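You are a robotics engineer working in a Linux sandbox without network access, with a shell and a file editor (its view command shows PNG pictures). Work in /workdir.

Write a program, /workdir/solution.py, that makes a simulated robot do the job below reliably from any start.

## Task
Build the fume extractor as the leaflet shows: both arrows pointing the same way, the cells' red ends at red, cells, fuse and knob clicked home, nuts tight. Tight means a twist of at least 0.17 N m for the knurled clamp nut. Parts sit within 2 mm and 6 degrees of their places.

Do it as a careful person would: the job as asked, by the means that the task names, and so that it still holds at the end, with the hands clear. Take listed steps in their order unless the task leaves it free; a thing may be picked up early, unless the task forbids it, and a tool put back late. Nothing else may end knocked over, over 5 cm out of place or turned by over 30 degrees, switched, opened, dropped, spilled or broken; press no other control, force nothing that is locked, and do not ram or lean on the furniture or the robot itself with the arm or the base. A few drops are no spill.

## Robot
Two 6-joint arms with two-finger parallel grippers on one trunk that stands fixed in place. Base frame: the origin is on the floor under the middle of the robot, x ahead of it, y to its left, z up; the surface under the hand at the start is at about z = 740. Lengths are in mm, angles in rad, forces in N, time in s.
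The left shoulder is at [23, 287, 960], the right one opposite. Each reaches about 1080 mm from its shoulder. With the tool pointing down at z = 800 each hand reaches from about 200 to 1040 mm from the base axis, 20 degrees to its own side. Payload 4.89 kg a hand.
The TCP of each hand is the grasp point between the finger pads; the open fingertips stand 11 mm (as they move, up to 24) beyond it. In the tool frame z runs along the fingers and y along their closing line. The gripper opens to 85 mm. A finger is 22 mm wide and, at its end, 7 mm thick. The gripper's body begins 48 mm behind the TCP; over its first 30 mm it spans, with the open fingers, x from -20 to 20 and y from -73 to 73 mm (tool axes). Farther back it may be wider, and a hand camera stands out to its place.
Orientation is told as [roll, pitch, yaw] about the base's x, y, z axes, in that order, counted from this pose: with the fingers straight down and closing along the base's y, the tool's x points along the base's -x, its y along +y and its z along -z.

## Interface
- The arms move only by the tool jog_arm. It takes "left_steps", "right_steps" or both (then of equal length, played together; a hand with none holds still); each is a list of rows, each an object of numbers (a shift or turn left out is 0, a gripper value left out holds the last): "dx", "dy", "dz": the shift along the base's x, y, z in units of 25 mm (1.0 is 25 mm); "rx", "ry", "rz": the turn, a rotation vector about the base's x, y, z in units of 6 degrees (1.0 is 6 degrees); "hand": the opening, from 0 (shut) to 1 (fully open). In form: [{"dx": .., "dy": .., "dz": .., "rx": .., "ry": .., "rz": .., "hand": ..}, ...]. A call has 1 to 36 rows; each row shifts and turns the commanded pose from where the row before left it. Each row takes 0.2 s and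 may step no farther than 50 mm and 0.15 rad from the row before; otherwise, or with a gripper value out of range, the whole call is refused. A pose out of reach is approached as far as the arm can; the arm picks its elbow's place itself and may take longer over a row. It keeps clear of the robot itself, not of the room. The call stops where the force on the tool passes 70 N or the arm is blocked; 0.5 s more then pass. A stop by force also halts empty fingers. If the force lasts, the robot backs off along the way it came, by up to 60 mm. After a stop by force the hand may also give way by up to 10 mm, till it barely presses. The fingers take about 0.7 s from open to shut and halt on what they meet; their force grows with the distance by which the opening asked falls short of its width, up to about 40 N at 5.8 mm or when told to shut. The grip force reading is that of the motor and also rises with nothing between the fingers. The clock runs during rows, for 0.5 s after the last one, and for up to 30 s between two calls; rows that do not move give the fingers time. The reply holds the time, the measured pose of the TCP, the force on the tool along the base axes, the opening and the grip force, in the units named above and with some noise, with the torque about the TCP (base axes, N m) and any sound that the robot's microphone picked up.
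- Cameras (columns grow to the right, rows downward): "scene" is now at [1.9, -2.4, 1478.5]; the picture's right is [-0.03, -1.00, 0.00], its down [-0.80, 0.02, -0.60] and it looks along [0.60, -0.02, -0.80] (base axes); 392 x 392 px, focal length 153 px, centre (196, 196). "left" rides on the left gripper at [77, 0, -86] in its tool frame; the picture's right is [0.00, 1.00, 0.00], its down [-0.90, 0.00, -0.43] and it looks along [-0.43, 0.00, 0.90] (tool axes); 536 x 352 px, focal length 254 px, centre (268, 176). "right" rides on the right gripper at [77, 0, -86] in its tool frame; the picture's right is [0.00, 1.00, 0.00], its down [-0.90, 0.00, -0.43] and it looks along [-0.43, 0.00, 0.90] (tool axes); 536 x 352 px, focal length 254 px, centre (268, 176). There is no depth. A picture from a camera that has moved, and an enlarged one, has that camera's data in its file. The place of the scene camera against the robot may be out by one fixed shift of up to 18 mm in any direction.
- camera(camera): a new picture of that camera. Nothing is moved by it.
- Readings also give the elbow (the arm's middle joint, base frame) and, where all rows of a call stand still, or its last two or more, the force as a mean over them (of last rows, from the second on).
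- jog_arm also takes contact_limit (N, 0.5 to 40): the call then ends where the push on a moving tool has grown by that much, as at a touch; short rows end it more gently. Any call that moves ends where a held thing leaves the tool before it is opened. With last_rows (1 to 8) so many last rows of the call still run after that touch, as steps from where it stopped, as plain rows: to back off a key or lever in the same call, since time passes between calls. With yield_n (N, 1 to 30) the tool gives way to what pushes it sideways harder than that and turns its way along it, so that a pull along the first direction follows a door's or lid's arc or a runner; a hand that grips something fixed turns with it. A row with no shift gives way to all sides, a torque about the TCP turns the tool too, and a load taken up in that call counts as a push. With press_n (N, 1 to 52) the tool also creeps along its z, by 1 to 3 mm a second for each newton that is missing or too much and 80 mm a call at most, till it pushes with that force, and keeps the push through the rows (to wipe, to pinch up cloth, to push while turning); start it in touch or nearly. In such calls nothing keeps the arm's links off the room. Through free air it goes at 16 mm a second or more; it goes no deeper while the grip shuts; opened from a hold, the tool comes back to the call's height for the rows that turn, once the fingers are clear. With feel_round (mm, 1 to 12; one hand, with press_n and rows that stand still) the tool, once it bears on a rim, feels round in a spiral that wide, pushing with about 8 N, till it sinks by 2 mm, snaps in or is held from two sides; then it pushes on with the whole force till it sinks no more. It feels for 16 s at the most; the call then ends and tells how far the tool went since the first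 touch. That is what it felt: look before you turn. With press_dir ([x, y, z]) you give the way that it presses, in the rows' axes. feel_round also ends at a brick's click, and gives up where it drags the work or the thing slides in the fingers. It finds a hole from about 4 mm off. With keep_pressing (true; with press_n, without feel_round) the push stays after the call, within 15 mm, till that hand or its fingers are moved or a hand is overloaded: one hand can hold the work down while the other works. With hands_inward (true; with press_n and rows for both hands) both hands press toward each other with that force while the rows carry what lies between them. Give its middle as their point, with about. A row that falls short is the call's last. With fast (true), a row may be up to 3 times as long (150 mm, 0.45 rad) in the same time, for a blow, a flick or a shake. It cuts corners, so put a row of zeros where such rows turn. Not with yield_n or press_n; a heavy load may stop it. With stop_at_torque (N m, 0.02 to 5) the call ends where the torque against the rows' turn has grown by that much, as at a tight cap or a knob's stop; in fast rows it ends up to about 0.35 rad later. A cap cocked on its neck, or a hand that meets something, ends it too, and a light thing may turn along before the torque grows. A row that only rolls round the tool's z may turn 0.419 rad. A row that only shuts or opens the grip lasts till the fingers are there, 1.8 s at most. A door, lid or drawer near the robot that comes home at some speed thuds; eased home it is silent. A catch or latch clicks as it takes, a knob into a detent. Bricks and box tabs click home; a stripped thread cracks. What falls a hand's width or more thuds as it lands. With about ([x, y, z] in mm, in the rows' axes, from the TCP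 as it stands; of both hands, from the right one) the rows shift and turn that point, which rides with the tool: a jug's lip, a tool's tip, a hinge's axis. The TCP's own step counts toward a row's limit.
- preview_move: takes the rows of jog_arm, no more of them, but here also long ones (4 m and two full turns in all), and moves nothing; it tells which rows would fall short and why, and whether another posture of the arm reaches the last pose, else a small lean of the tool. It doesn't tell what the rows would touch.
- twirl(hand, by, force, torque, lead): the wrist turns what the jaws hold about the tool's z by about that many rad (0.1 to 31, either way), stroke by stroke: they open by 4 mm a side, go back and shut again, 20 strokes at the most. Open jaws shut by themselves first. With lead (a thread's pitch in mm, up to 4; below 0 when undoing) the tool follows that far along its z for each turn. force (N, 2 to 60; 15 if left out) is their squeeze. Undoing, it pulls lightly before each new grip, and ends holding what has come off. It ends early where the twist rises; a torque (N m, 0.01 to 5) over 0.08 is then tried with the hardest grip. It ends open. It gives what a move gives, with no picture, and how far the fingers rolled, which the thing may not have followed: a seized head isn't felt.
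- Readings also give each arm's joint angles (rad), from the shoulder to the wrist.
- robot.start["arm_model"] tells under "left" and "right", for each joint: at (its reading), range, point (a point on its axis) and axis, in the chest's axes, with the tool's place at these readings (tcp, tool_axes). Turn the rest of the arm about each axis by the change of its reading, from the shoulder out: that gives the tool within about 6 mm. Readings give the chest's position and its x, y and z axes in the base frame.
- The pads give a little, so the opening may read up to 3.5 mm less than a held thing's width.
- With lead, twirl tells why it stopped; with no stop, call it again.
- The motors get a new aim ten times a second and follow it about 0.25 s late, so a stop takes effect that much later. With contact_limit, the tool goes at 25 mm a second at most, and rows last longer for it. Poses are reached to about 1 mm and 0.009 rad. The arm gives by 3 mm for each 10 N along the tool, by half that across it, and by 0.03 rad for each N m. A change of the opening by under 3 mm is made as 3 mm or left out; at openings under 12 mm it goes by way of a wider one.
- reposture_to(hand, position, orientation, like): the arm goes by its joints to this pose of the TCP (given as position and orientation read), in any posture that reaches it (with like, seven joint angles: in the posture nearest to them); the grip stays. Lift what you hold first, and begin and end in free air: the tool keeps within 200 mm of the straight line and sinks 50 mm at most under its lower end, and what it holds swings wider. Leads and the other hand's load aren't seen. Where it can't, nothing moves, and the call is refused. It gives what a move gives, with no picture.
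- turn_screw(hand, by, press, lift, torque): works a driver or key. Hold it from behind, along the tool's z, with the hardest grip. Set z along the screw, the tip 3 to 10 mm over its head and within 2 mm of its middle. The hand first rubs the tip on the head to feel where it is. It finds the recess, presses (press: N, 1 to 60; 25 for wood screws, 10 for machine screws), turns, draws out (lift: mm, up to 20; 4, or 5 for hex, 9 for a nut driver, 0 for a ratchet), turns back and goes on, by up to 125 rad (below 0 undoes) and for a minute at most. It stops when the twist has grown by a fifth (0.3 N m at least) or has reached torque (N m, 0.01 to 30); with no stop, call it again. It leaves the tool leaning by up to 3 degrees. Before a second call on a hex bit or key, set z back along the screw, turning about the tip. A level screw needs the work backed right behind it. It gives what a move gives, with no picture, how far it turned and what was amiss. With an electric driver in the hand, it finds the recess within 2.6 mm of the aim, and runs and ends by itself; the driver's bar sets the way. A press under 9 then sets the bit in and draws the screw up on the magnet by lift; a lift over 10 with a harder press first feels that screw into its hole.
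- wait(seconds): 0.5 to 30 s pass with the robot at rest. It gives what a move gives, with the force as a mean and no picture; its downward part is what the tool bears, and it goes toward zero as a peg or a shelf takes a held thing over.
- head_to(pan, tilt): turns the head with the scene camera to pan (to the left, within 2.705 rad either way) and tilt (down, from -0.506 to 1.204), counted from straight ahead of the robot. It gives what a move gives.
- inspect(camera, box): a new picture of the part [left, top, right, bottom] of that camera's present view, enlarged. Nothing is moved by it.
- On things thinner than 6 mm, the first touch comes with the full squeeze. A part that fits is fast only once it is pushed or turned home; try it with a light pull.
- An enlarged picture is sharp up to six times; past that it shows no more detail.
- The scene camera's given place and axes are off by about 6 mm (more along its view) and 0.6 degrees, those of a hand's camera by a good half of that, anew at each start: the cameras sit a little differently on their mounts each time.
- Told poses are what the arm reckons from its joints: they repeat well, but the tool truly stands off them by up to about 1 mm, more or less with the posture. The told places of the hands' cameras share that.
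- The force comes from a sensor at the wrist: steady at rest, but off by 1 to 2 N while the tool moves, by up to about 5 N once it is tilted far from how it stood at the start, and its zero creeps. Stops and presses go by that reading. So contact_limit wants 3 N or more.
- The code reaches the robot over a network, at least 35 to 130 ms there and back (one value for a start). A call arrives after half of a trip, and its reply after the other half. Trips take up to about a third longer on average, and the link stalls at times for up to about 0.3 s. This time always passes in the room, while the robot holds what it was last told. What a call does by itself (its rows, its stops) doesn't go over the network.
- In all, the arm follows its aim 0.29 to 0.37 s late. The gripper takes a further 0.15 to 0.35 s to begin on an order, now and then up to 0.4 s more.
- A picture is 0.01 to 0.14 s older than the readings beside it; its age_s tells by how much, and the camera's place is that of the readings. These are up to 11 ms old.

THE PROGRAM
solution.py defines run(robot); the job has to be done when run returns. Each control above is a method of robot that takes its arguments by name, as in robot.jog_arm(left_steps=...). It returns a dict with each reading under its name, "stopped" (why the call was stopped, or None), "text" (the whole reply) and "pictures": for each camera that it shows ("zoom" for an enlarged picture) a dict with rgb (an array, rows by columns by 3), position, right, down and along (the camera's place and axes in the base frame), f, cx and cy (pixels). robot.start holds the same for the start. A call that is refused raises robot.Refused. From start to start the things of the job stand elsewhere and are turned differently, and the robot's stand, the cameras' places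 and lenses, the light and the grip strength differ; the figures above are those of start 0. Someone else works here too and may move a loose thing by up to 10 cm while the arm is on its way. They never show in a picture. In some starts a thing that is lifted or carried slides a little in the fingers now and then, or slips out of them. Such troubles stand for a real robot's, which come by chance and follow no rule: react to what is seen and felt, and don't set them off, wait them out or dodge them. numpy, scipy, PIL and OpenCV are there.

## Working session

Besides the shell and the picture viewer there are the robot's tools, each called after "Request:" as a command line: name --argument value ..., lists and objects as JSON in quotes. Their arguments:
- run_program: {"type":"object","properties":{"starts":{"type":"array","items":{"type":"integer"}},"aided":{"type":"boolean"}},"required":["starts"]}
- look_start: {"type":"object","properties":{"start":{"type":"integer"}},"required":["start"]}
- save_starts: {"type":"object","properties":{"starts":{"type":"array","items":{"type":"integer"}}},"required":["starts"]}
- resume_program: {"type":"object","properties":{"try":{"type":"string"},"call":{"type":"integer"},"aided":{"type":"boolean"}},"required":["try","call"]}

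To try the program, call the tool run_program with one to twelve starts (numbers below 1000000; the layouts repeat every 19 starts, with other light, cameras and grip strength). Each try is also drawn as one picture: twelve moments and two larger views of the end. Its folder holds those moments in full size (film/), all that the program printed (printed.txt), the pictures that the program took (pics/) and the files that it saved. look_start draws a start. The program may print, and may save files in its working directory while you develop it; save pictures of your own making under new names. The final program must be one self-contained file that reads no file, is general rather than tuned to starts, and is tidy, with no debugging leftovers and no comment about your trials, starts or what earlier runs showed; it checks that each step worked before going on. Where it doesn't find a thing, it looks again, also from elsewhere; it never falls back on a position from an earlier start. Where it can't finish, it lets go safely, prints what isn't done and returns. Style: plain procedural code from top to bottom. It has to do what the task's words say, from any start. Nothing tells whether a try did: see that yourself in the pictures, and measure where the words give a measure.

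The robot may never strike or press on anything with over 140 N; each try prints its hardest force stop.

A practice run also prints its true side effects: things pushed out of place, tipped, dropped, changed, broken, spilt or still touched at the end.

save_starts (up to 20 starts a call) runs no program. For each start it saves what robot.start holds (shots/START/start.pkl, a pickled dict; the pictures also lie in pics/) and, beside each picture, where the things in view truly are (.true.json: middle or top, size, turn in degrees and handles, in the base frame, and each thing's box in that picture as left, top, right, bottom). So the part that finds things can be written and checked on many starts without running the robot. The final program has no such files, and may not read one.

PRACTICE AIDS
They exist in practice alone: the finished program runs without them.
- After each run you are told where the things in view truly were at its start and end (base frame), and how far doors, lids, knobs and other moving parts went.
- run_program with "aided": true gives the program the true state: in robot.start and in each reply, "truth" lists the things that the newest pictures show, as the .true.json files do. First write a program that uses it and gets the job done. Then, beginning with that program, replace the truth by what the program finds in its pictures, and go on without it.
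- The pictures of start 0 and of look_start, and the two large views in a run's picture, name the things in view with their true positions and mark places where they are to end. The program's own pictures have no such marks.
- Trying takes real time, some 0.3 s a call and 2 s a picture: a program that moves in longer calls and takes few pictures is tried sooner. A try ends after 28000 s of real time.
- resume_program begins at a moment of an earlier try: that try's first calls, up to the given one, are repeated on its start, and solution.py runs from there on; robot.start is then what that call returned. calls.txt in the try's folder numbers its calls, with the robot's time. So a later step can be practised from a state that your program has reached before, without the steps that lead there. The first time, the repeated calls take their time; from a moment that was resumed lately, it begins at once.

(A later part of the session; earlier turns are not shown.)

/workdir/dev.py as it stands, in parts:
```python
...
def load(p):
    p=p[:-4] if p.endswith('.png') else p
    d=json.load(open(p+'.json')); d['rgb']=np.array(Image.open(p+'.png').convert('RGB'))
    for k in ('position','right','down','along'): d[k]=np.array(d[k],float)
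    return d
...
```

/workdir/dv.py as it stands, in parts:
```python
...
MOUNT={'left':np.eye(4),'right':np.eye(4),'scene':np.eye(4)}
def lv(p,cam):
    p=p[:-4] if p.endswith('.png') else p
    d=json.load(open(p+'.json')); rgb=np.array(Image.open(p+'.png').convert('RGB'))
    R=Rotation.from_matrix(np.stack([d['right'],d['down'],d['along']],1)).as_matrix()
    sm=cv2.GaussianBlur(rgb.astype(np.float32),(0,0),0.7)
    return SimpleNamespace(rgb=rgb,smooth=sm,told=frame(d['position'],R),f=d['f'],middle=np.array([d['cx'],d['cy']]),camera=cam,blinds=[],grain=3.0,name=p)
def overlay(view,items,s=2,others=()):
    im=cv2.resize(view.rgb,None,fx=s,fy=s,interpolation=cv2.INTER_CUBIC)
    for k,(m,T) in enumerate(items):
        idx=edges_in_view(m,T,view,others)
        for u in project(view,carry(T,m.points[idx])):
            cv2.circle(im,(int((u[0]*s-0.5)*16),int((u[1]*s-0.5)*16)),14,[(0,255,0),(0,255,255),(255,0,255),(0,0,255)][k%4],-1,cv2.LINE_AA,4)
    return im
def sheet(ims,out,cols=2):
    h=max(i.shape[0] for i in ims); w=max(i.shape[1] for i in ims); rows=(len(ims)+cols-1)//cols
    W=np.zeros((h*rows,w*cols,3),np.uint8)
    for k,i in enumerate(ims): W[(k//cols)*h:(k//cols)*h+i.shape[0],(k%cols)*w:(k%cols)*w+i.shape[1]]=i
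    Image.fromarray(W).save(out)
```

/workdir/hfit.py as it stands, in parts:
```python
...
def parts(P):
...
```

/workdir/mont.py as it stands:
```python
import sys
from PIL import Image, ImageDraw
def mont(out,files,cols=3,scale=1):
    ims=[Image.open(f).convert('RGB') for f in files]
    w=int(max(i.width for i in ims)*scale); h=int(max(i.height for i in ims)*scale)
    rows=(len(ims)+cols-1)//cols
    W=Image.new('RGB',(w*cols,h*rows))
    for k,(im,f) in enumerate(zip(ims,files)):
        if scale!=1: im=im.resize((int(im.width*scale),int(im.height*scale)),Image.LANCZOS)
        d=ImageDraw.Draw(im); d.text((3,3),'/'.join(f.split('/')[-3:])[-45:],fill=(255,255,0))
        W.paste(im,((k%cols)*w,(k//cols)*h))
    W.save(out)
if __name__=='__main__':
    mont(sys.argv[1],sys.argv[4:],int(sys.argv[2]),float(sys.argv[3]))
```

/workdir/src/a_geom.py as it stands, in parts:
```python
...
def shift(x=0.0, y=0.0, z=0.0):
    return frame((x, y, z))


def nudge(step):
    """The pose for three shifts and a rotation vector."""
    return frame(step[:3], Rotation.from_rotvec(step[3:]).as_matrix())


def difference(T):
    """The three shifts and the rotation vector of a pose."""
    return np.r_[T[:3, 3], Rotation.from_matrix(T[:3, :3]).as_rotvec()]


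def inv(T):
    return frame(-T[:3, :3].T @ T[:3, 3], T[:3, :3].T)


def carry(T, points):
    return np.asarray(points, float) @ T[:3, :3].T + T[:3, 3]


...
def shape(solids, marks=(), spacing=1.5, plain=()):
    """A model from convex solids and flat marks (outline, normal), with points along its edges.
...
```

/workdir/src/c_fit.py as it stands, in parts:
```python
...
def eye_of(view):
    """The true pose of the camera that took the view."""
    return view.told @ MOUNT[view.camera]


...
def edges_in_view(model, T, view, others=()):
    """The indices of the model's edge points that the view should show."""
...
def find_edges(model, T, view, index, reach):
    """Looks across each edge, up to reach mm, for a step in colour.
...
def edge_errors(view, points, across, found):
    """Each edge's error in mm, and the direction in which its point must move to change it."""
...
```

```bash
cd /workdir; cut -c1-230 runs/006_start0/printed.txt | head -40; d=runs/006_start0; python3 mont.py pics/a.png 3 1.3 $d/g_0_85.png $d/g_90_85.png $d/g_-90_85.png $d/gz_0_18.png $d/gz_90_18.png $d/gz_-90_18.png;  python3 mont.py pics/b.png 4 1 $d/f_left_{85,40,20,0}.png $d/fz_left_{85,40,20,0}.png $d/fz_right_{85,40,20,0}.png
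```

```text
t=2.1 right p=[449.3, -500.1, 1049.7] o=[0.002, -0.002, 0.0] F=[0.1, 0.4, -0.2] M=[-0.07, 0.03, 0.0] w=85.0 g=0.0 stop=None []
t=3.2 right p=[449.5, -500.0, 1049.7] o=[0.0, 0.0, 0.0] F=[0.1, 0.6, -0.2] M=[-0.09, 0.02, 0.0] w=85.0 g=0.0 stop=None []
t=4.2 right p=[449.5, -500.0, 1049.8] o=[0.0, 0.0, 0.0] F=[0.1, 0.6, 0.1] M=[-0.09, 0.02, 0.0] w=85.0 g=0.1 stop=None []
t=5.3 right p=[449.5, -500.0, 1049.7] o=[0.0, 0.0, 0.0] F=[0.0, 0.6, -0.1] M=[-0.09, 0.01, 0.0] w=85.0 g=0.0 stop=None []
t=6.2 right p=[450.6, -500.0, 1050.1] o=[0.0, 0.0, 0.0] F=[0.1, 0.6, -0.1] M=[-0.08, 0.0, 0.0] w=85.0 g=0.1 stop=None []
t=7.3 right p=[450.6, -500.0, 1050.2] o=[0.0, 0.0, 0.0] F=[0.0, 0.4, 0.0] M=[-0.08, 0.0, 0.0] w=85.0 g=0.1 stop=None []
t=8.3 right p=[450.6, -500.0, 1050.1] o=[0.0, 0.0, 0.0] F=[-0.1, 0.3, -0.1] M=[-0.05, -0.01, -0.01] w=85.0 g=0.0 stop=None []
0 [611.1 -55.  906.6] t=12.0 left p=[612.1, -54.8, 906.5] o=[0.0, 0.0, 0.0] F=[0.1, -0.4, 0.3] M=[0.08, 0.01, 0.01] w=85.0 g=0.0 stop=None []
1 [643.3 -55.  908.2] t=15.8 left p=[643.7, -54.7, 908.1] o=[-0.009, 0.263, -0.002] F=[0.4, -0.5, 0.0] M=[0.07, 0.05, 0.01] w=85.0 g=0.0 stop=None []
2 [570.8 -55.  891.8] t=20.2 left p=[571.1, -55.5, 892.4] o=[0.0, -0.349, -0.004] F=[-1.1, -0.5, 0.3] M=[0.09, -0.14, -0.01] w=85.0 g=0.1 stop=None []
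3 [623.  -66.9 906.6] t=26.0 left p=[623.0, -66.8, 906.2] o=[-0.004, 0.003, 1.571] F=[0.0, 0.1, -0.1] M=[0.0, -0.01, 0.01] w=85.0 g=0.1 stop=None []
4 [623.  -43.1 906.6] t=30.4 left p=[623.9, -57.8, 930.4] o=[-0.002, 0.004, 2.538] F=[-0.5, -0.3, -0.3] M=[0.05, -0.09, 0.02] w=85.0 g=0.0 stop=None ['left hand out of reach, approached as far as the arm can: row 1 (row 1: joint 6
5 [599.9 -78.1 901. ] t=35.4 left p=[599.6, -78.3, 900.8] o=[0.002, -0.174, 0.78] F=[0.2, -0.6, 0.1] M=[0.09, 0.04, 0.01] w=85.0 g=0.0 stop=None []
6 [599.9 -31.9 901. ] t=41.1 left p=[599.5, -31.5, 899.9] o=[0.004, -0.176, -0.785] F=[-0.4, -0.1, -0.1] M=[0.05, -0.07, 0.0] w=85.0 g=0.0 stop=None []
7 [623.9 -55.9 908.1] t=49.1 left p=[623.7, -55.6, 908.6] o=[0.0, 0.087, 2.356] F=[-0.5, 0.3, 0.2] M=[-0.03, -0.08, -0.01] w=85.0 g=0.2 stop=None []
8 [623.9 -54.1 908.1] t=52.3 left p=[624.6, -54.4, 930.0] o=[0.002, 0.087, 2.541] F=[0.4, 0.2, -0.9] M=[-0.03, 0.06, -0.03] w=85.0 g=0.0 stop=None ['left hand out of reach, approached as far as the arm can: row 1 (row 1: joint 6 a
9 [623.    4.3 898.8] t=54.3 left p=[625.2, -52.4, 929.9] o=[0.002, 0.087, 2.55] F=[-0.5, -0.4, -0.3] M=[0.08, -0.08, 0.0] w=85.0 g=0.0 stop=None ['left hand out of reach, approached as far as the arm can: row 1 (row 1: joint 6 at
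10 [623.  -85.1 916.8] t=56.3 left p=[626.3, -51.5, 929.9] o=[0.009, 0.093, 2.552] F=[-0.1, -0.2, -0.5] M=[0.06, -0.03, 0.0] w=85.0 g=0.0 stop=None ['left hand out of reach, approached as far as the arm can: row 1 (row 1: joint 6 
11 [572.4 -55.  987.9] t=63.8 left p=[572.8, -54.8, 987.6] o=[-0.002, -0.002, 0.004] F=[0.1, -0.2, -0.6] M=[0.05, 0.01, 0.01] w=85.0 g=0.0 stop=None []
t=70.6 left p=[399.8, 299.8, 900.2] o=[0.004, -0.002, 0.0] F=[0.1, -0.6, -0.1] M=[0.11, 0.02, 0.0] w=85.0 g=0.0 stop=None []
t=73.4 left p=[399.8, 299.8, 900.2] o=[0.004, -0.002, 0.0] F=[0.2, -0.6, 0.3] M=[0.11, 0.02, 0.0] w=60.5 g=0.1 stop=None []
t=76.4 left p=[399.8, 299.8, 900.2] o=[0.004, -0.002, 0.0] F=[0.0, -0.2, 0.1] M=[0.06, -0.01, 0.0] w=40.2 g=0.1 stop=None []
t=79.1 left p=[399.8, 299.8, 900.2] o=[0.004, -0.002, 0.0] F=[0.1, -0.9, 0.2] M=[0.14, 0.02, 0.0] w=20.3 g=0.0 stop=None []
t=81.9 left p=[399.8, 299.8, 900.2] o=[0.004, -0.002, 0.0] F=[0.3, -0.8, 0.4] M=[0.13, 0.03, 0.0] w=4.5 g=0.1 stop=None []
t=84.8 left p=[399.8, 299.8, 900.2] o=[0.004, -0.002, 0.0] F=[0.2, -0.7, 0.5] M=[0.13, 0.04, 0.0] w=0.0 g=32.4 stop=None []
0 [611.1 -55.  906.6] t=94.0 right p=[610.2, -54.0, 906.7] o=[0.0, 0.0, 0.0] F=[0.4, -0.1, 0.3] M=[0.01, 0.06, 0.02] w=85.0 g=0.0 stop=None []
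1 [643.3 -55.  908.2] t=97.8 right p=[642.7, -55.2, 907.5] o=[0.005, 0.264, 0.002] F=[-0.2, 1.1, -0.5] M=[-0.16, -0.02, 0.06] w=85.0 g=0.0 stop=None []
2 [570.8 -55.  891.8] t=102.3 right p=[571.0, -54.8, 891.4] o=[0.0, -0.347, -0.002] F=[0.7, -0.3, 1.4] M=[0.07, 0.19, 0.01] w=85.0 g=0.1 stop=None []
3 [623.  -66.9 906.6] t=108.1 right p=[623.4, -66.7, 906.1] o=[0.0, 0.0, 1.572] F=[0.0, 0.0, 0.3] M=[-0.01, 0.0, 0.02] w=85.0 g=0.0 stop=None []
4 [623.  -43.1 906.6] t=113.8 right p=[622.5, -49.9, 930.2] o=[0.005, 0.004, -2.841] F=[0.0, 0.1, 0.1] M=[-0.01, 0.0, 0.01] w=85.0 g=0.1 stop=None ['right hand out of reach, approached as far as the arm can: row 1 (row 1: joint 6 
5 [599.9 -78.1 901. ] t=120.1 right p=[599.8, -77.9, 900.8] o=[0.0, -0.171, 0.787] F=[-0.1, -0.1, 0.5] M=[0.02, -0.01, 0.02] w=85.0 g=0.0 stop=None []
6 [599.9 -31.9 901. ] t=125.8 right p=[599.5, -32.3, 901.2] o=[0.002, -0.173, -0.786] F=[0.5, -0.3, 1.3] M=[0.08, 0.11, -0.01] w=85.0 g=0.0 stop=None []
7 [623.9 -55.9 908.1] t=131.4 right p=[614.6, -47.4, 930.4] o=[0.119, -0.007, -2.625] F=[0.1, 0.4, 0.3] M=[-0.06, 0.05, 0.01] w=85.0 g=0.1 stop=None ['right hand out of reach, approached as far as the arm can: row 1 (row 1: joint 
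8 [623.9 -54.1 908.1] t=134.4 right p=[623.9, -53.8, 907.5] o=[-0.002, 0.087, -2.36] F=[-0.1, 0.1, 0.2] M=[-0.02, -0.02, 0.01] w=85.0 g=0.0 stop=None []
9 [ 623.  -114.3  898.8] t=137.9 right p=[624.2, -67.2, 930.1] o=[-0.088, 0.028, -2.74] F=[0.1, 0.4, -0.2] M=[-0.05, 0.04, -0.01] w=85.0 g=0.1 stop=None ['right hand out of reach, approached as far as the arm can: row 1 (row 1: jo
10 [623.  -24.9 916.8] t=139.9 right p=[625.2, -68.6, 930.3] o=[-0.088, 0.03, -2.739] F=[-0.4, 0.7, -0.3] M=[-0.08, -0.05, 0.0] w=85.0 g=0.2 stop=None ['right hand out of reach, approached as far as the arm can: row 1 (row 1: join
11 [572.4 -55.  987.9] t=147.5 right p=[572.1, -55.0, 987.8] o=[-0.002, 0.003, -0.005] F=[0.2, 0.1, -0.3] M=[-0.01, 0.03, 0.01] w=85.0 g=0.1 stop=None []
t=153.8 right p=[400.8, -299.9, 900.2] o=[0.0, 0.003, 0.005] F=[-0.2, 0.4, 0.3] M=[-0.06, -0.02, 0.02] w=85.0 g=0.1 stop=None []
t=156.5 right p=[400.8, -299.9, 900.2] o=[0.0, 0.003, 0.005] F=[-0.2, 0.4, 0.5] M=[-0.06, -0.02, 0.02] w=59.8 g=0.0 stop=None []
t=159.2 right p=[400.8, -299.9, 900.2] o=[0.0, 0.003, 0.005] F=[-0.1, 0.4, 0.5] M=[-0.06, -0.01, 0.02] w=39.9 g=0.0 stop=None []
```

View /workdir/pics/a.png

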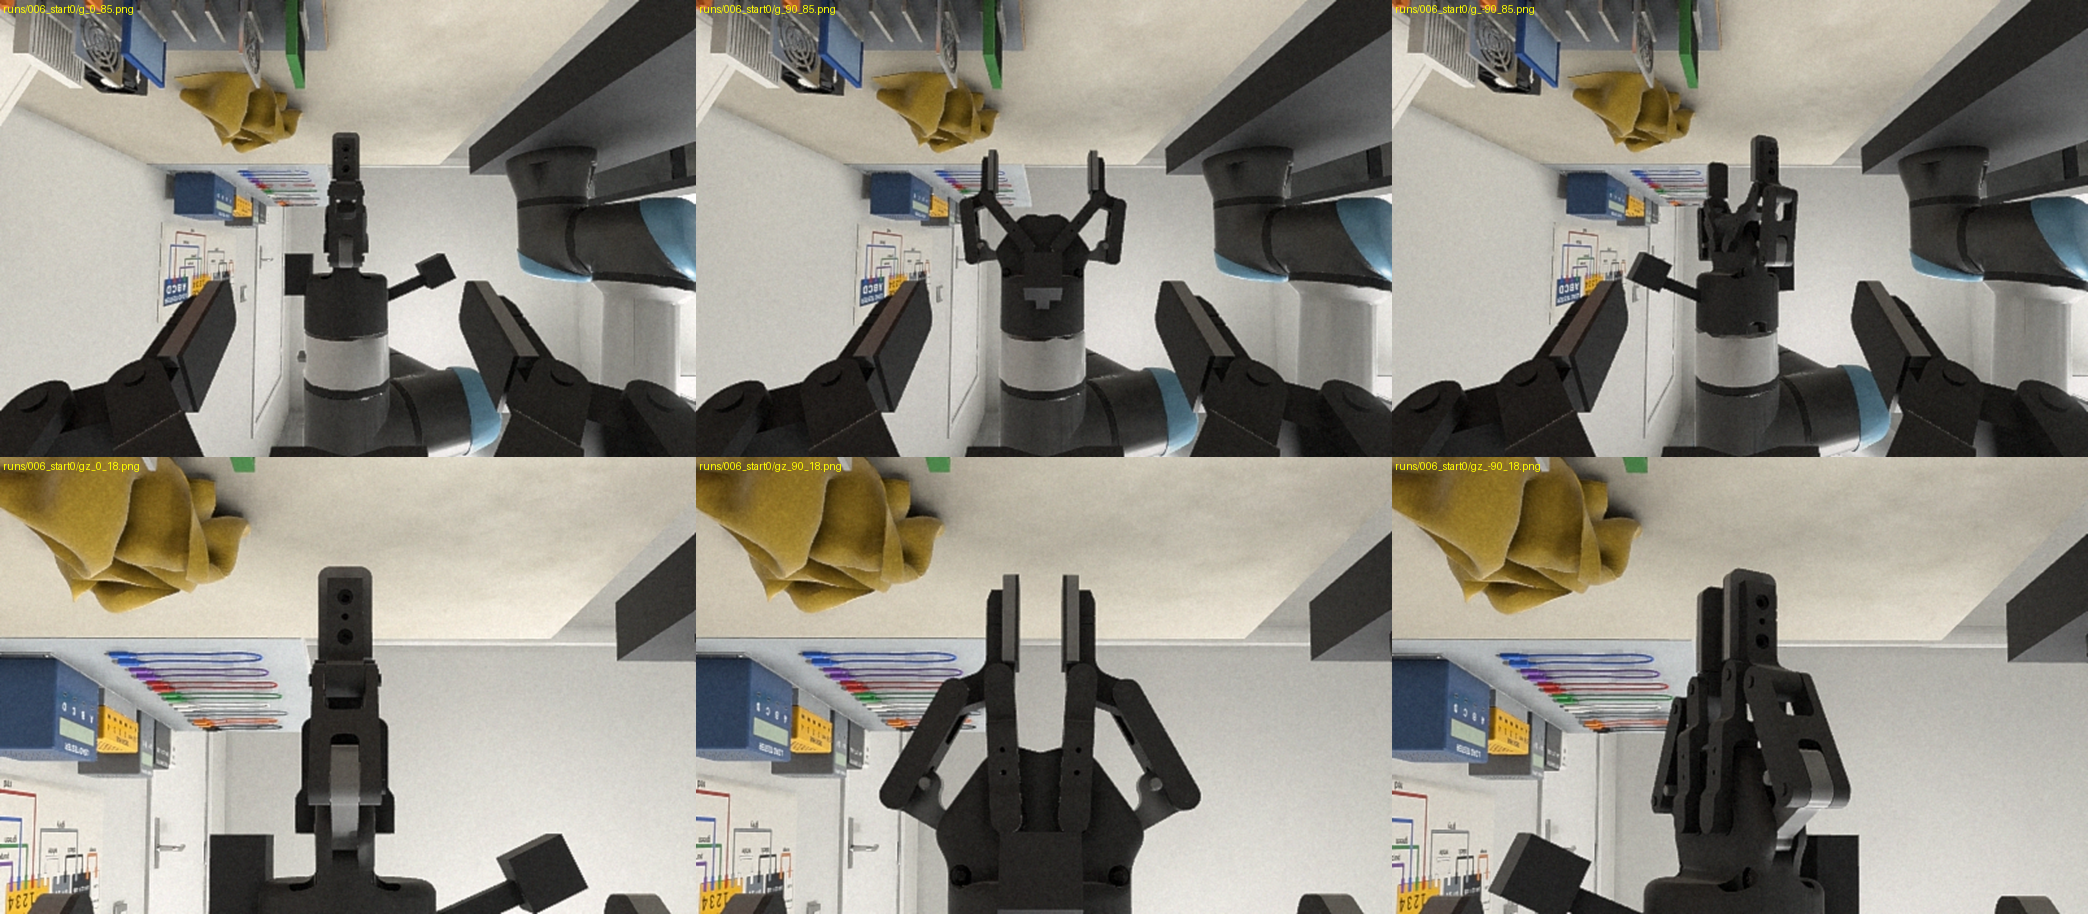

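View /workdir/pics/b.png

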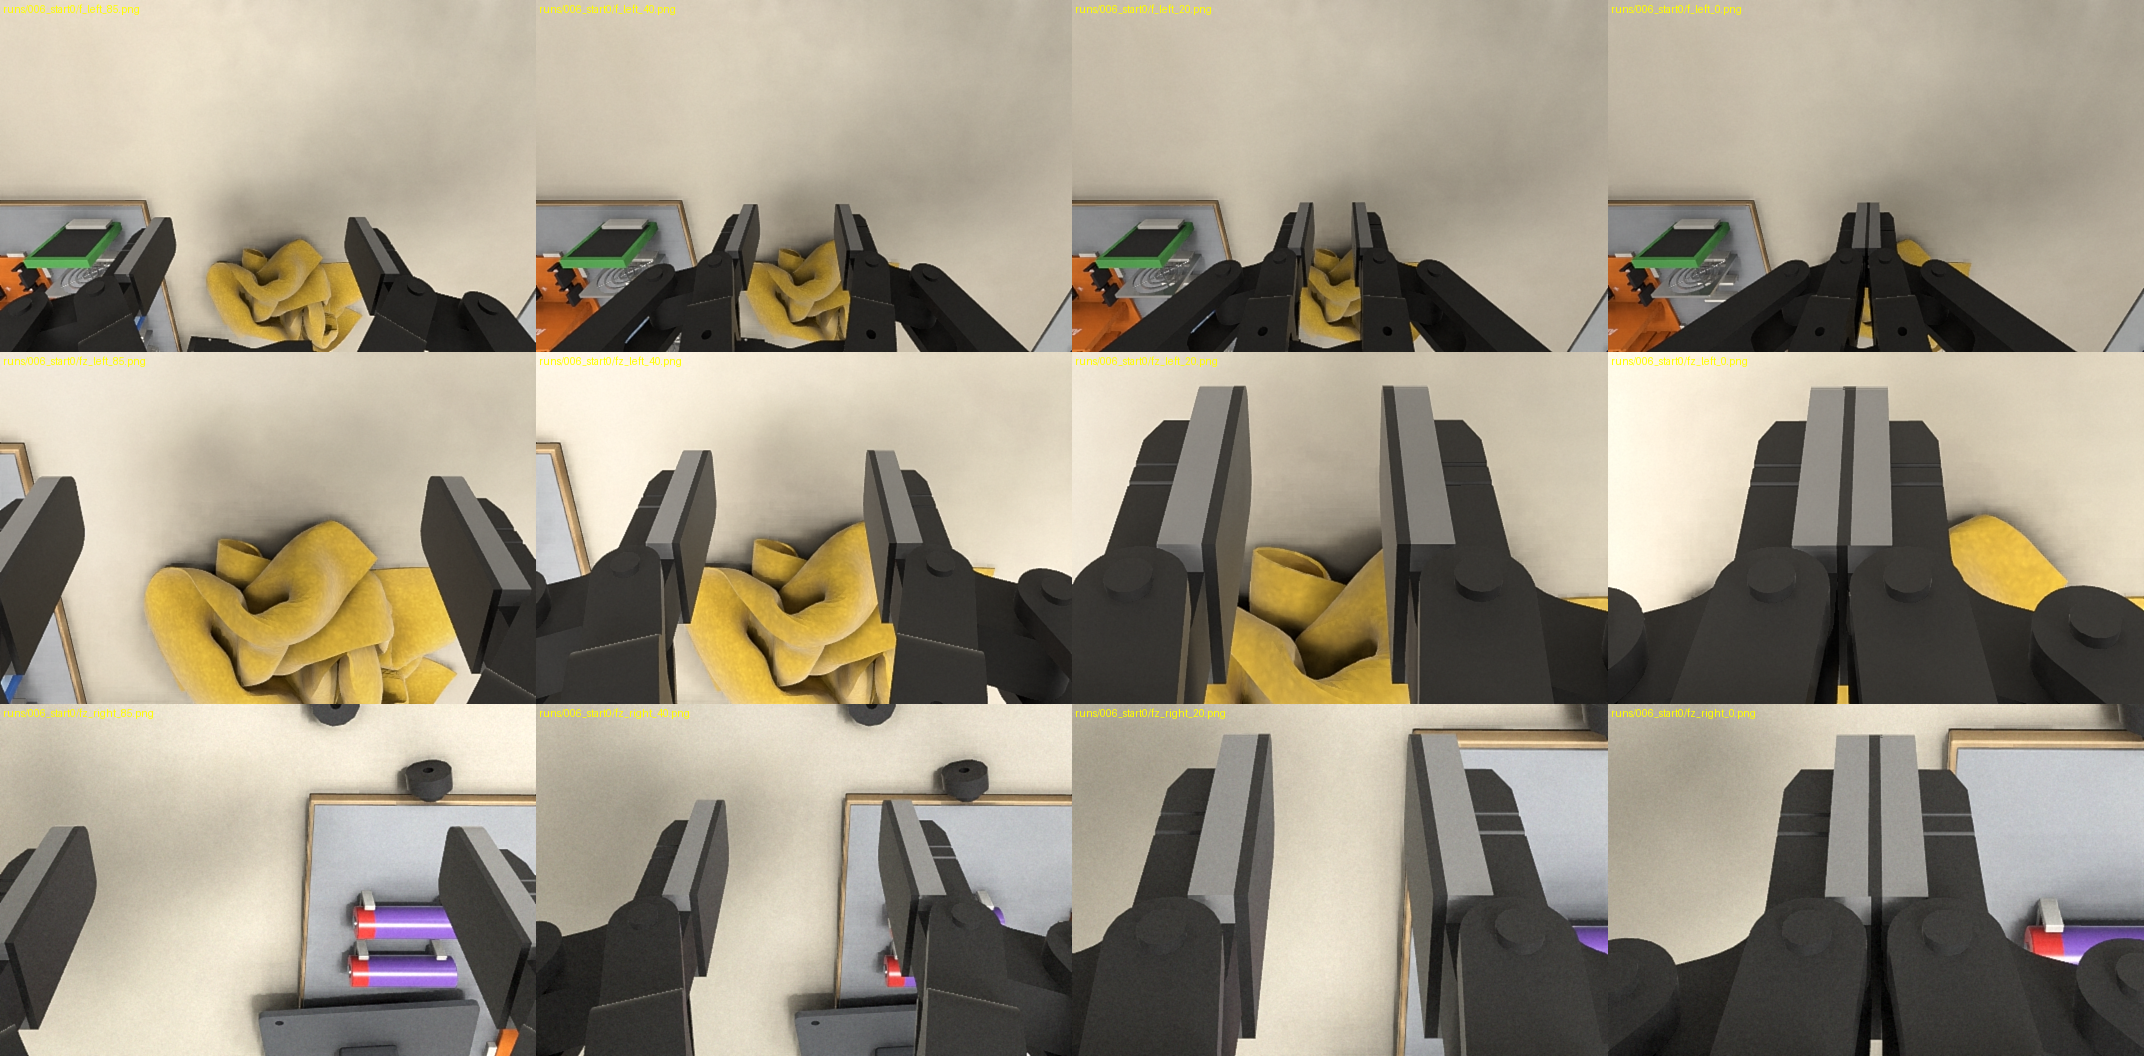

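```bash
cd /workdir; cat > pfit.py <<'EOF'
"""fit model parameters + camera mounts + (optionally) small per-view pose errors"""
from dv import *
def param_fit(parts,P,free,groups,reaches,cal=True,viewslack=(0.3,0.03),verbose=True,pslack=2.0,build=None):
    """groups: list of dict(T=,views=,slack=)"""
    P=dict(P); build=build or (lambda P: shape(*parts(P)))
    allv=[v for g in groups for v in g['views']]
    keys=sorted({tuple(v.told[:3,3].round(0))+(v.camera,) for v in allv})
    for v in allv:
        v.k=keys.index(tuple(v.told[:3,3].round(0))+(v.camera,)); v.base=v.told.copy()
    E=np.zeros((len(keys),6)); P0=dict(P)
    nf=len(free); og=nf+12; ov=og+6*len(groups); N=ov+6*len(keys)
    for g in groups: g['T0']=g['T'].copy()
    from scipy.spatial import cKDTree
    for reach in reaches:
        m=build(P)
        # derivative of the points by matching edges (same topology)
        D=[]
        for k in free:
            Q=dict(P); Q[k]+=1e-3; m2=build(Q)
            d,i=cKDTree(np.c_[m2.points,m2.n1+m2.n2]).query(np.c_[m.points,m.n1+m.n2]); dd=(m2.points[i]-m.points)/1e-3; dd[d>0.02]=0; D.append(dd)
        D=np.array(D).reshape(nf,len(m.points),3)
        H=np.zeros((N,N)); b=np.zeros(N); errs=[]
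        for gi,g in enumerate(groups):
            T=g['T']
            for v in g['views']:
                idx=edges_in_view(m,T,v)
                if not len(idx): continue
                pts,ac,fo,cl=find_edges(m,T,v,idx,reach); e,n=edge_errors(v,pts,ac,fo)
                J=np.zeros((len(idx),N)); nl=n@T[:3,:3]
                J[:,:nf]=(D[:,idx]*nl).sum(2).T
                eye=eye_of(v); nc=n@eye[:3,:3]; pc=carry(inv(eye),pts); Jc=-np.c_[nc,np.cross(pc,nc)]
                c=nf+(0 if v.camera=='left' else 6); J[:,c:c+6]=Jc
                J[:,og+6*gi:og+6*gi+6]=np.c_[nl,np.cross(m.points[idx],nl)]
                J[:,ov+6*v.k:ov+6*v.k+6]=Jc
                w=cl/(1+(e/(0.4*reach))**2)**2/1.0
                H+=(J.T*w)@J; b+=J.T@(w*e); errs.append((v.name.split('/')[-1],round(float(np.mean(cl*np.exp(-(e/.45)**2))),2)))
        st=np.r_[np.full(nf,1/pslack**2),np.tile(np.r_[[1/25]*3,[1/0.01**2]*3] if cal else [1e10]*6,2),np.concatenate([1/np.r_[g['slack'][:3],np.radians(g['slack'][3:])]**2 for g in groups]),np.tile(np.r_[[1/viewslack[0]**2]*3,[1/np.radians(viewslack[1])**2]*3],len(keys))]
        x0=np.r_[np.zeros(nf),np.zeros(12),np.concatenate([difference(inv(g['T0'])@g['T']) for g in groups]),E.ravel()]
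        dx=-np.linalg.solve(H+np.diag(st),b+st*x0)
        for k,d in zip(free,dx): P[k]+=d
        MOUNT['left']=MOUNT['left']@nudge(dx[nf:nf+6]); MOUNT['right']=MOUNT['right']@nudge(dx[nf+6:nf+12])
        for gi,g in enumerate(groups): g['T']=g['T']@nudge(dx[og+6*gi:og+6*gi+6])
        E+=dx[ov:].reshape(-1,6)
        for v in allv: v.told=v.base@nudge(E[v.k])
    if verbose:
        print(errs); print({k:round(float(P[k]),2) for k in free})
        for h in('left','right'): print(h,difference(MOUNT[h]).round(4))
        for g in groups: print(difference(g['T']).round(4))
        print(np.c_[E[:,:3],np.degrees(E[:,3:])].round(2))
    return P
EOF
cat > t1.py <<'EOF'
from pfit import *
from hfit import P,parts
import pickle
np.set_printoptions(suppress=True,linewidth=200)
P.update(cy0=-74,cx0=-75.5,cx1=-23.5,cz=24.5,bx0=-79,bx1=81)
MOUNT['left']=nudge(np.load('cal0L.npy'))
d='runs/006_start0/'
vl=[lv(d+f'h_left_{i}','left') for i in (0,1,2,3,4,5,6,7,11)]+[lv('runs/005_start0/'+n,'left') for n in ['top_duct_z0','top_duct_z1','top_duct_z2','top_duct_z4','top_front_z0','top_front_z1','top_front_z3','obl_front_z1','obl_front_z2','obl_front_z3','obl_front_z4','obl_left_z1','obl_left_z2','obl_left_z3','obl_left_z4']]
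vr=[lv(d+f'h_right_{i}','right') for i in (0,1,2,3,4,5,6,7,8,11)]
g=[dict(T=shift(623,-55,750),views=vl,slack=[2,2,2,.3,.3,.5])]
param_fit(parts,P,[],g,[3,2,1,1])
g2=[dict(T=g[0]['T'],views=vr,slack=[2,2,2,.3,.3,.5])]
param_fit(parts,P,[],g2,[8,6,4,3,2,1,1])
free=[k for k in P if k not in('bottom','plus')]
P=param_fit(parts,P,free,g+g2,[2,1.5,1.5,1,1,.7,.5,.5,.4])
pickle.dump((P,dict(MOUNT),g[0]['T']),open('h0.pkl','wb'))
m=shape(*parts(P))
sheet([overlay(v,[(m,g[0]['T'])]) for v in vl if v.name.split('/')[-1] in('top_duct_z2','top_front_z1','obl_front_z4','obl_left_z2')],'pics/a.png')
EOF
time python3 t1.py
```

```text
[('h_left_0', 0.59), ('h_left_1', 0.61), ('h_left_2', 0.51), ('h_left_3', 0.61), ('h_left_4', 0.59), ('h_left_5', 0.54), ('h_left_6', 0.57), ('h_left_7', 0.57), ('h_left_11', 0.59), ('top_duct_z0', 0.62), ('top_duct_z1', 0.7), ('top_duct_z2', 0.83), ('top_duct_z4', 0.74), ('top_front_z0', 0.58), ('top_front_z1', 0.62), ('top_front_z3', 0.71), ('obl_front_z1', 0.55), ('obl_front_z2', 0.65), ('obl_front_z3', 0.5), ('obl_front_z4', 0.67), ('obl_left_z1', 0.63), ('obl_left_z2', 0.6), ('obl_left_z3', 0.61), ('obl_left_z4', 0.63)]
{}
left [ 3.5644 -0.4918 -5.0958 -0.002   0.0031  0.    ]
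right [0. 0. 0. 0. 0. 0.]
[622.8587 -54.9175 751.4999   0.0015   0.0016  -0.0002]
[[ 0.01  0.2  -0.42  0.01  0.01 -0.01]
 [ 0.01  0.11  0.24  0.    0.01 -0.01]
 [-0.03 -0.32 -0.18  0.02 -0.    0.  ]
 [-0.04 -0.01 -0.26  0.   -0.    0.01]
 [ 0.06  0.04  0.33 -0.01 -0.    0.01]
 [-0.06 -0.01  0.17 -0.    0.01 -0.01]
 [ 0.08  0.24  0.42 -0.01  0.   -0.02]
 [-0.07 -0.06 -0.11  0.01 -0.    0.  ]
 [ 0.06 -0.36  0.48  0.01  0.01  0.01]
 [ 0.12  0.02  0.09 -0.01  0.    0.  ]
 [-0.06 -0.1  -0.09 -0.   -0.01 -0.01]
 [-0.    0.2  -0.26 -0.01 -0.01  0.01]
 [-0.08  0.04 -0.41 -0.   -0.01  0.01]]
[('h_right_0', 0.59), ('h_right_1', 0.62), ('h_right_2', 0.57), ('h_right_3', 0.6), ('h_right_4', 0.62), ('h_right_5', 0.56), ('h_right_6', 0.59), ('h_right_7', 0.58), ('h_right_8', 0.58), ('h_right_11', 0.6)]
{}
left [ 3.5644 -0.4918 -5.0958 -0.002   0.0031  0.    ]
right [-0.6981  0.0527 -2.4447 -0.0028  0.0054 -0.0019]
[622.8217 -55.2294 750.8372  -0.0011   0.0022  -0.0004]
[[-0.12 -0.16 -0.07  0.01 -0.01  0.01]
 [-0.08 -0.08 -0.15  0.   -0.    0.  ]
 [-0.04 -0.18  0.    0.01 -0.    0.01]
 [-0.12  0.08  0.19 -0.01  0.   -0.02]
 [ 0.06  0.    0.45 -0.01 -0.01 -0.  ]
 [ 0.    0.05 -0.01  0.01 -0.    0.01]
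 [ 0.24  0.28  0.08 -0.02  0.    0.  ]
 [ 0.03 -0.02 -0.16  0.    0.   -0.01]
 [ 0.08  0.08 -0.04  0.    0.01 -0.  ]
 [-0.06 -0.05 -0.3   0.    0.    0.  ]]
[('h_left_0', 0.78), ('h_left_1', 0.76), ('h_left_2', 0.73), ('h_left_3', 0.76), ('h_left_4', 0.75), ('h_left_5', 0.78), ('h_left_6', 0.75), ('h_left_7', 0.75), ('h_left_11', 0.78), ('top_duct_z0', 0.73), ('top_duct_z1', 0.9), ('top_duct_z2', 0.89), ('top_duct_z4', 0.86), ('top_front_z0', 0.7), ('top_front_z1', 0.81), ('top_front_z3', 0.88), ('obl_front_z1', 0.87), ('obl_front_z2', 0.85), ('obl_front_z3', 0.73), ('obl_front_z4', 0.84), ('obl_left_z1', 0.81), ('obl_left_z2', 0.76), ('obl_left_z3', 0.8), ('obl_left_z4', 0.77), ('h_right_0', 0.78), ('h_right_1', 0.77), ('h_right_2', 0.76), ('h_right_3', 0.77), ('h_right_4', 0.78), ('h_right_5', 0.78), ('h_right_6', 0.75), ('h_right_7', 0.76), ('h_right_8', 0.76), ('h_right_11', 0.79)]
{'bx0': -79.3, 'bx1': 80.31, 'by': 77.58, 'bz': 4.33, 'w0': -2.11, 'w1': 1.85, 'w2': 62.79, 'w3': 66.94, 'wy': 71.24, 'wz': 65.08, 'rz': 64.84, 'rd': 4.03, 'ch': 1.59, 'chz': 3.08, 's0': -63.4, 's1': -35.62, 's2': -4.39, 's3': 21.36, 's4': 45.11, 's5': 63.38, 'play': 0.3, 'cx0': -75.14, 'cx1': -23.9, 'cy0': -75.46, 'cy1': -12.33, 'cz': 23.88, 'fx': -49.48, 'fy': -27.95, 'fz': 32.29, 'fl': 12.02, 'fw': 4.6, 'kx': -49.67, 'ky': -57.95, 'kz': 35.54, 'kr': 2.3, 'px0': -7.1, 'px1': 71.69, 'py': 57.92, 'pr': 7.02, 'pz': 65.31, 'sr': 2.46, 'sz': 72.49, 'c0': -60.53, 'c1': -27.54, 'e0': -0.89, 'e1': 2.66, 'e2': 69.41, 'e3': 72.84, 'ew': 10.72, 'ez': 23.15, 'k0': 11.97, 'k1': 59.9, 'kw': 2.85, 'ki': 9.77, 'ko': 12.42, 'kh': 17.87, 'minus': 50.02}
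left [ 3.8562 -0.0484 -4.8496 -0.0006  0.0017  0.0014]
right [-0.5652  0.5044 -2.197  -0.0013  0.0048 -0.002 ]
[622.8166 -54.7047 751.2585  -0.0002   0.0001  -0.0018]
[622.7619 -54.9401 750.4255  -0.0009   0.0003  -0.0003]
[[ 0.02  0.09 -0.05 -0.    0.   -0.  ]
 [ 0.08 -0.24  0.21  0.01  0.    0.  ]
 [-0.02  0.02 -0.17  0.   -0.    0.  ]
 [ 0.09  0.13  0.16 -0.01  0.    0.  ]
 [ 0.07  0.1   0.14 -0.01  0.    0.  ]
 [-0.01  0.01 -0.02 -0.    0.    0.  ]
 [-0.01  0.06  0.08 -0.    0.    0.  ]
 [ 0.    0.04 -0.09 -0.   -0.    0.  ]
 [-0.02  0.02 -0.22 -0.   -0.   -0.  ]
 [-0.04  0.09 -0.26 -0.01 -0.   -0.  ]
 [ 0.07  0.05 -0.09 -0.    0.   -0.  ]
 [-0.03 -0.1  -0.15  0.   -0.    0.  ]
 [-0.05 -0.03 -0.06  0.   -0.   -0.01]
 [-0.09  0.03 -0.01 -0.   -0.    0.  ]
 [ 0.07  0.14 -0.31 -0.01  0.01 -0.01]
 [-0.06 -0.01 -0.02  0.   -0.   -0.  ]
 [-0.06 -0.06 -0.16  0.    0.    0.  ]
 [-0.06 -0.02  0.07  0.   -0.01  0.01]
 [ 0.04 -0.08  0.11  0.    0.   -0.01]
 [-0.06 -0.07  0.12  0.   -0.    0.  ]
 [-0.02 -0.06  0.15  0.   -0.    0.  ]
 [ 0.02 -0.05  0.39  0.    0.   -0.01]
 [ 0.06 -0.04  0.17  0.    0.    0.  ]]
real	1m23.252s
user	1m32.511s
sys	0m0.314s
```

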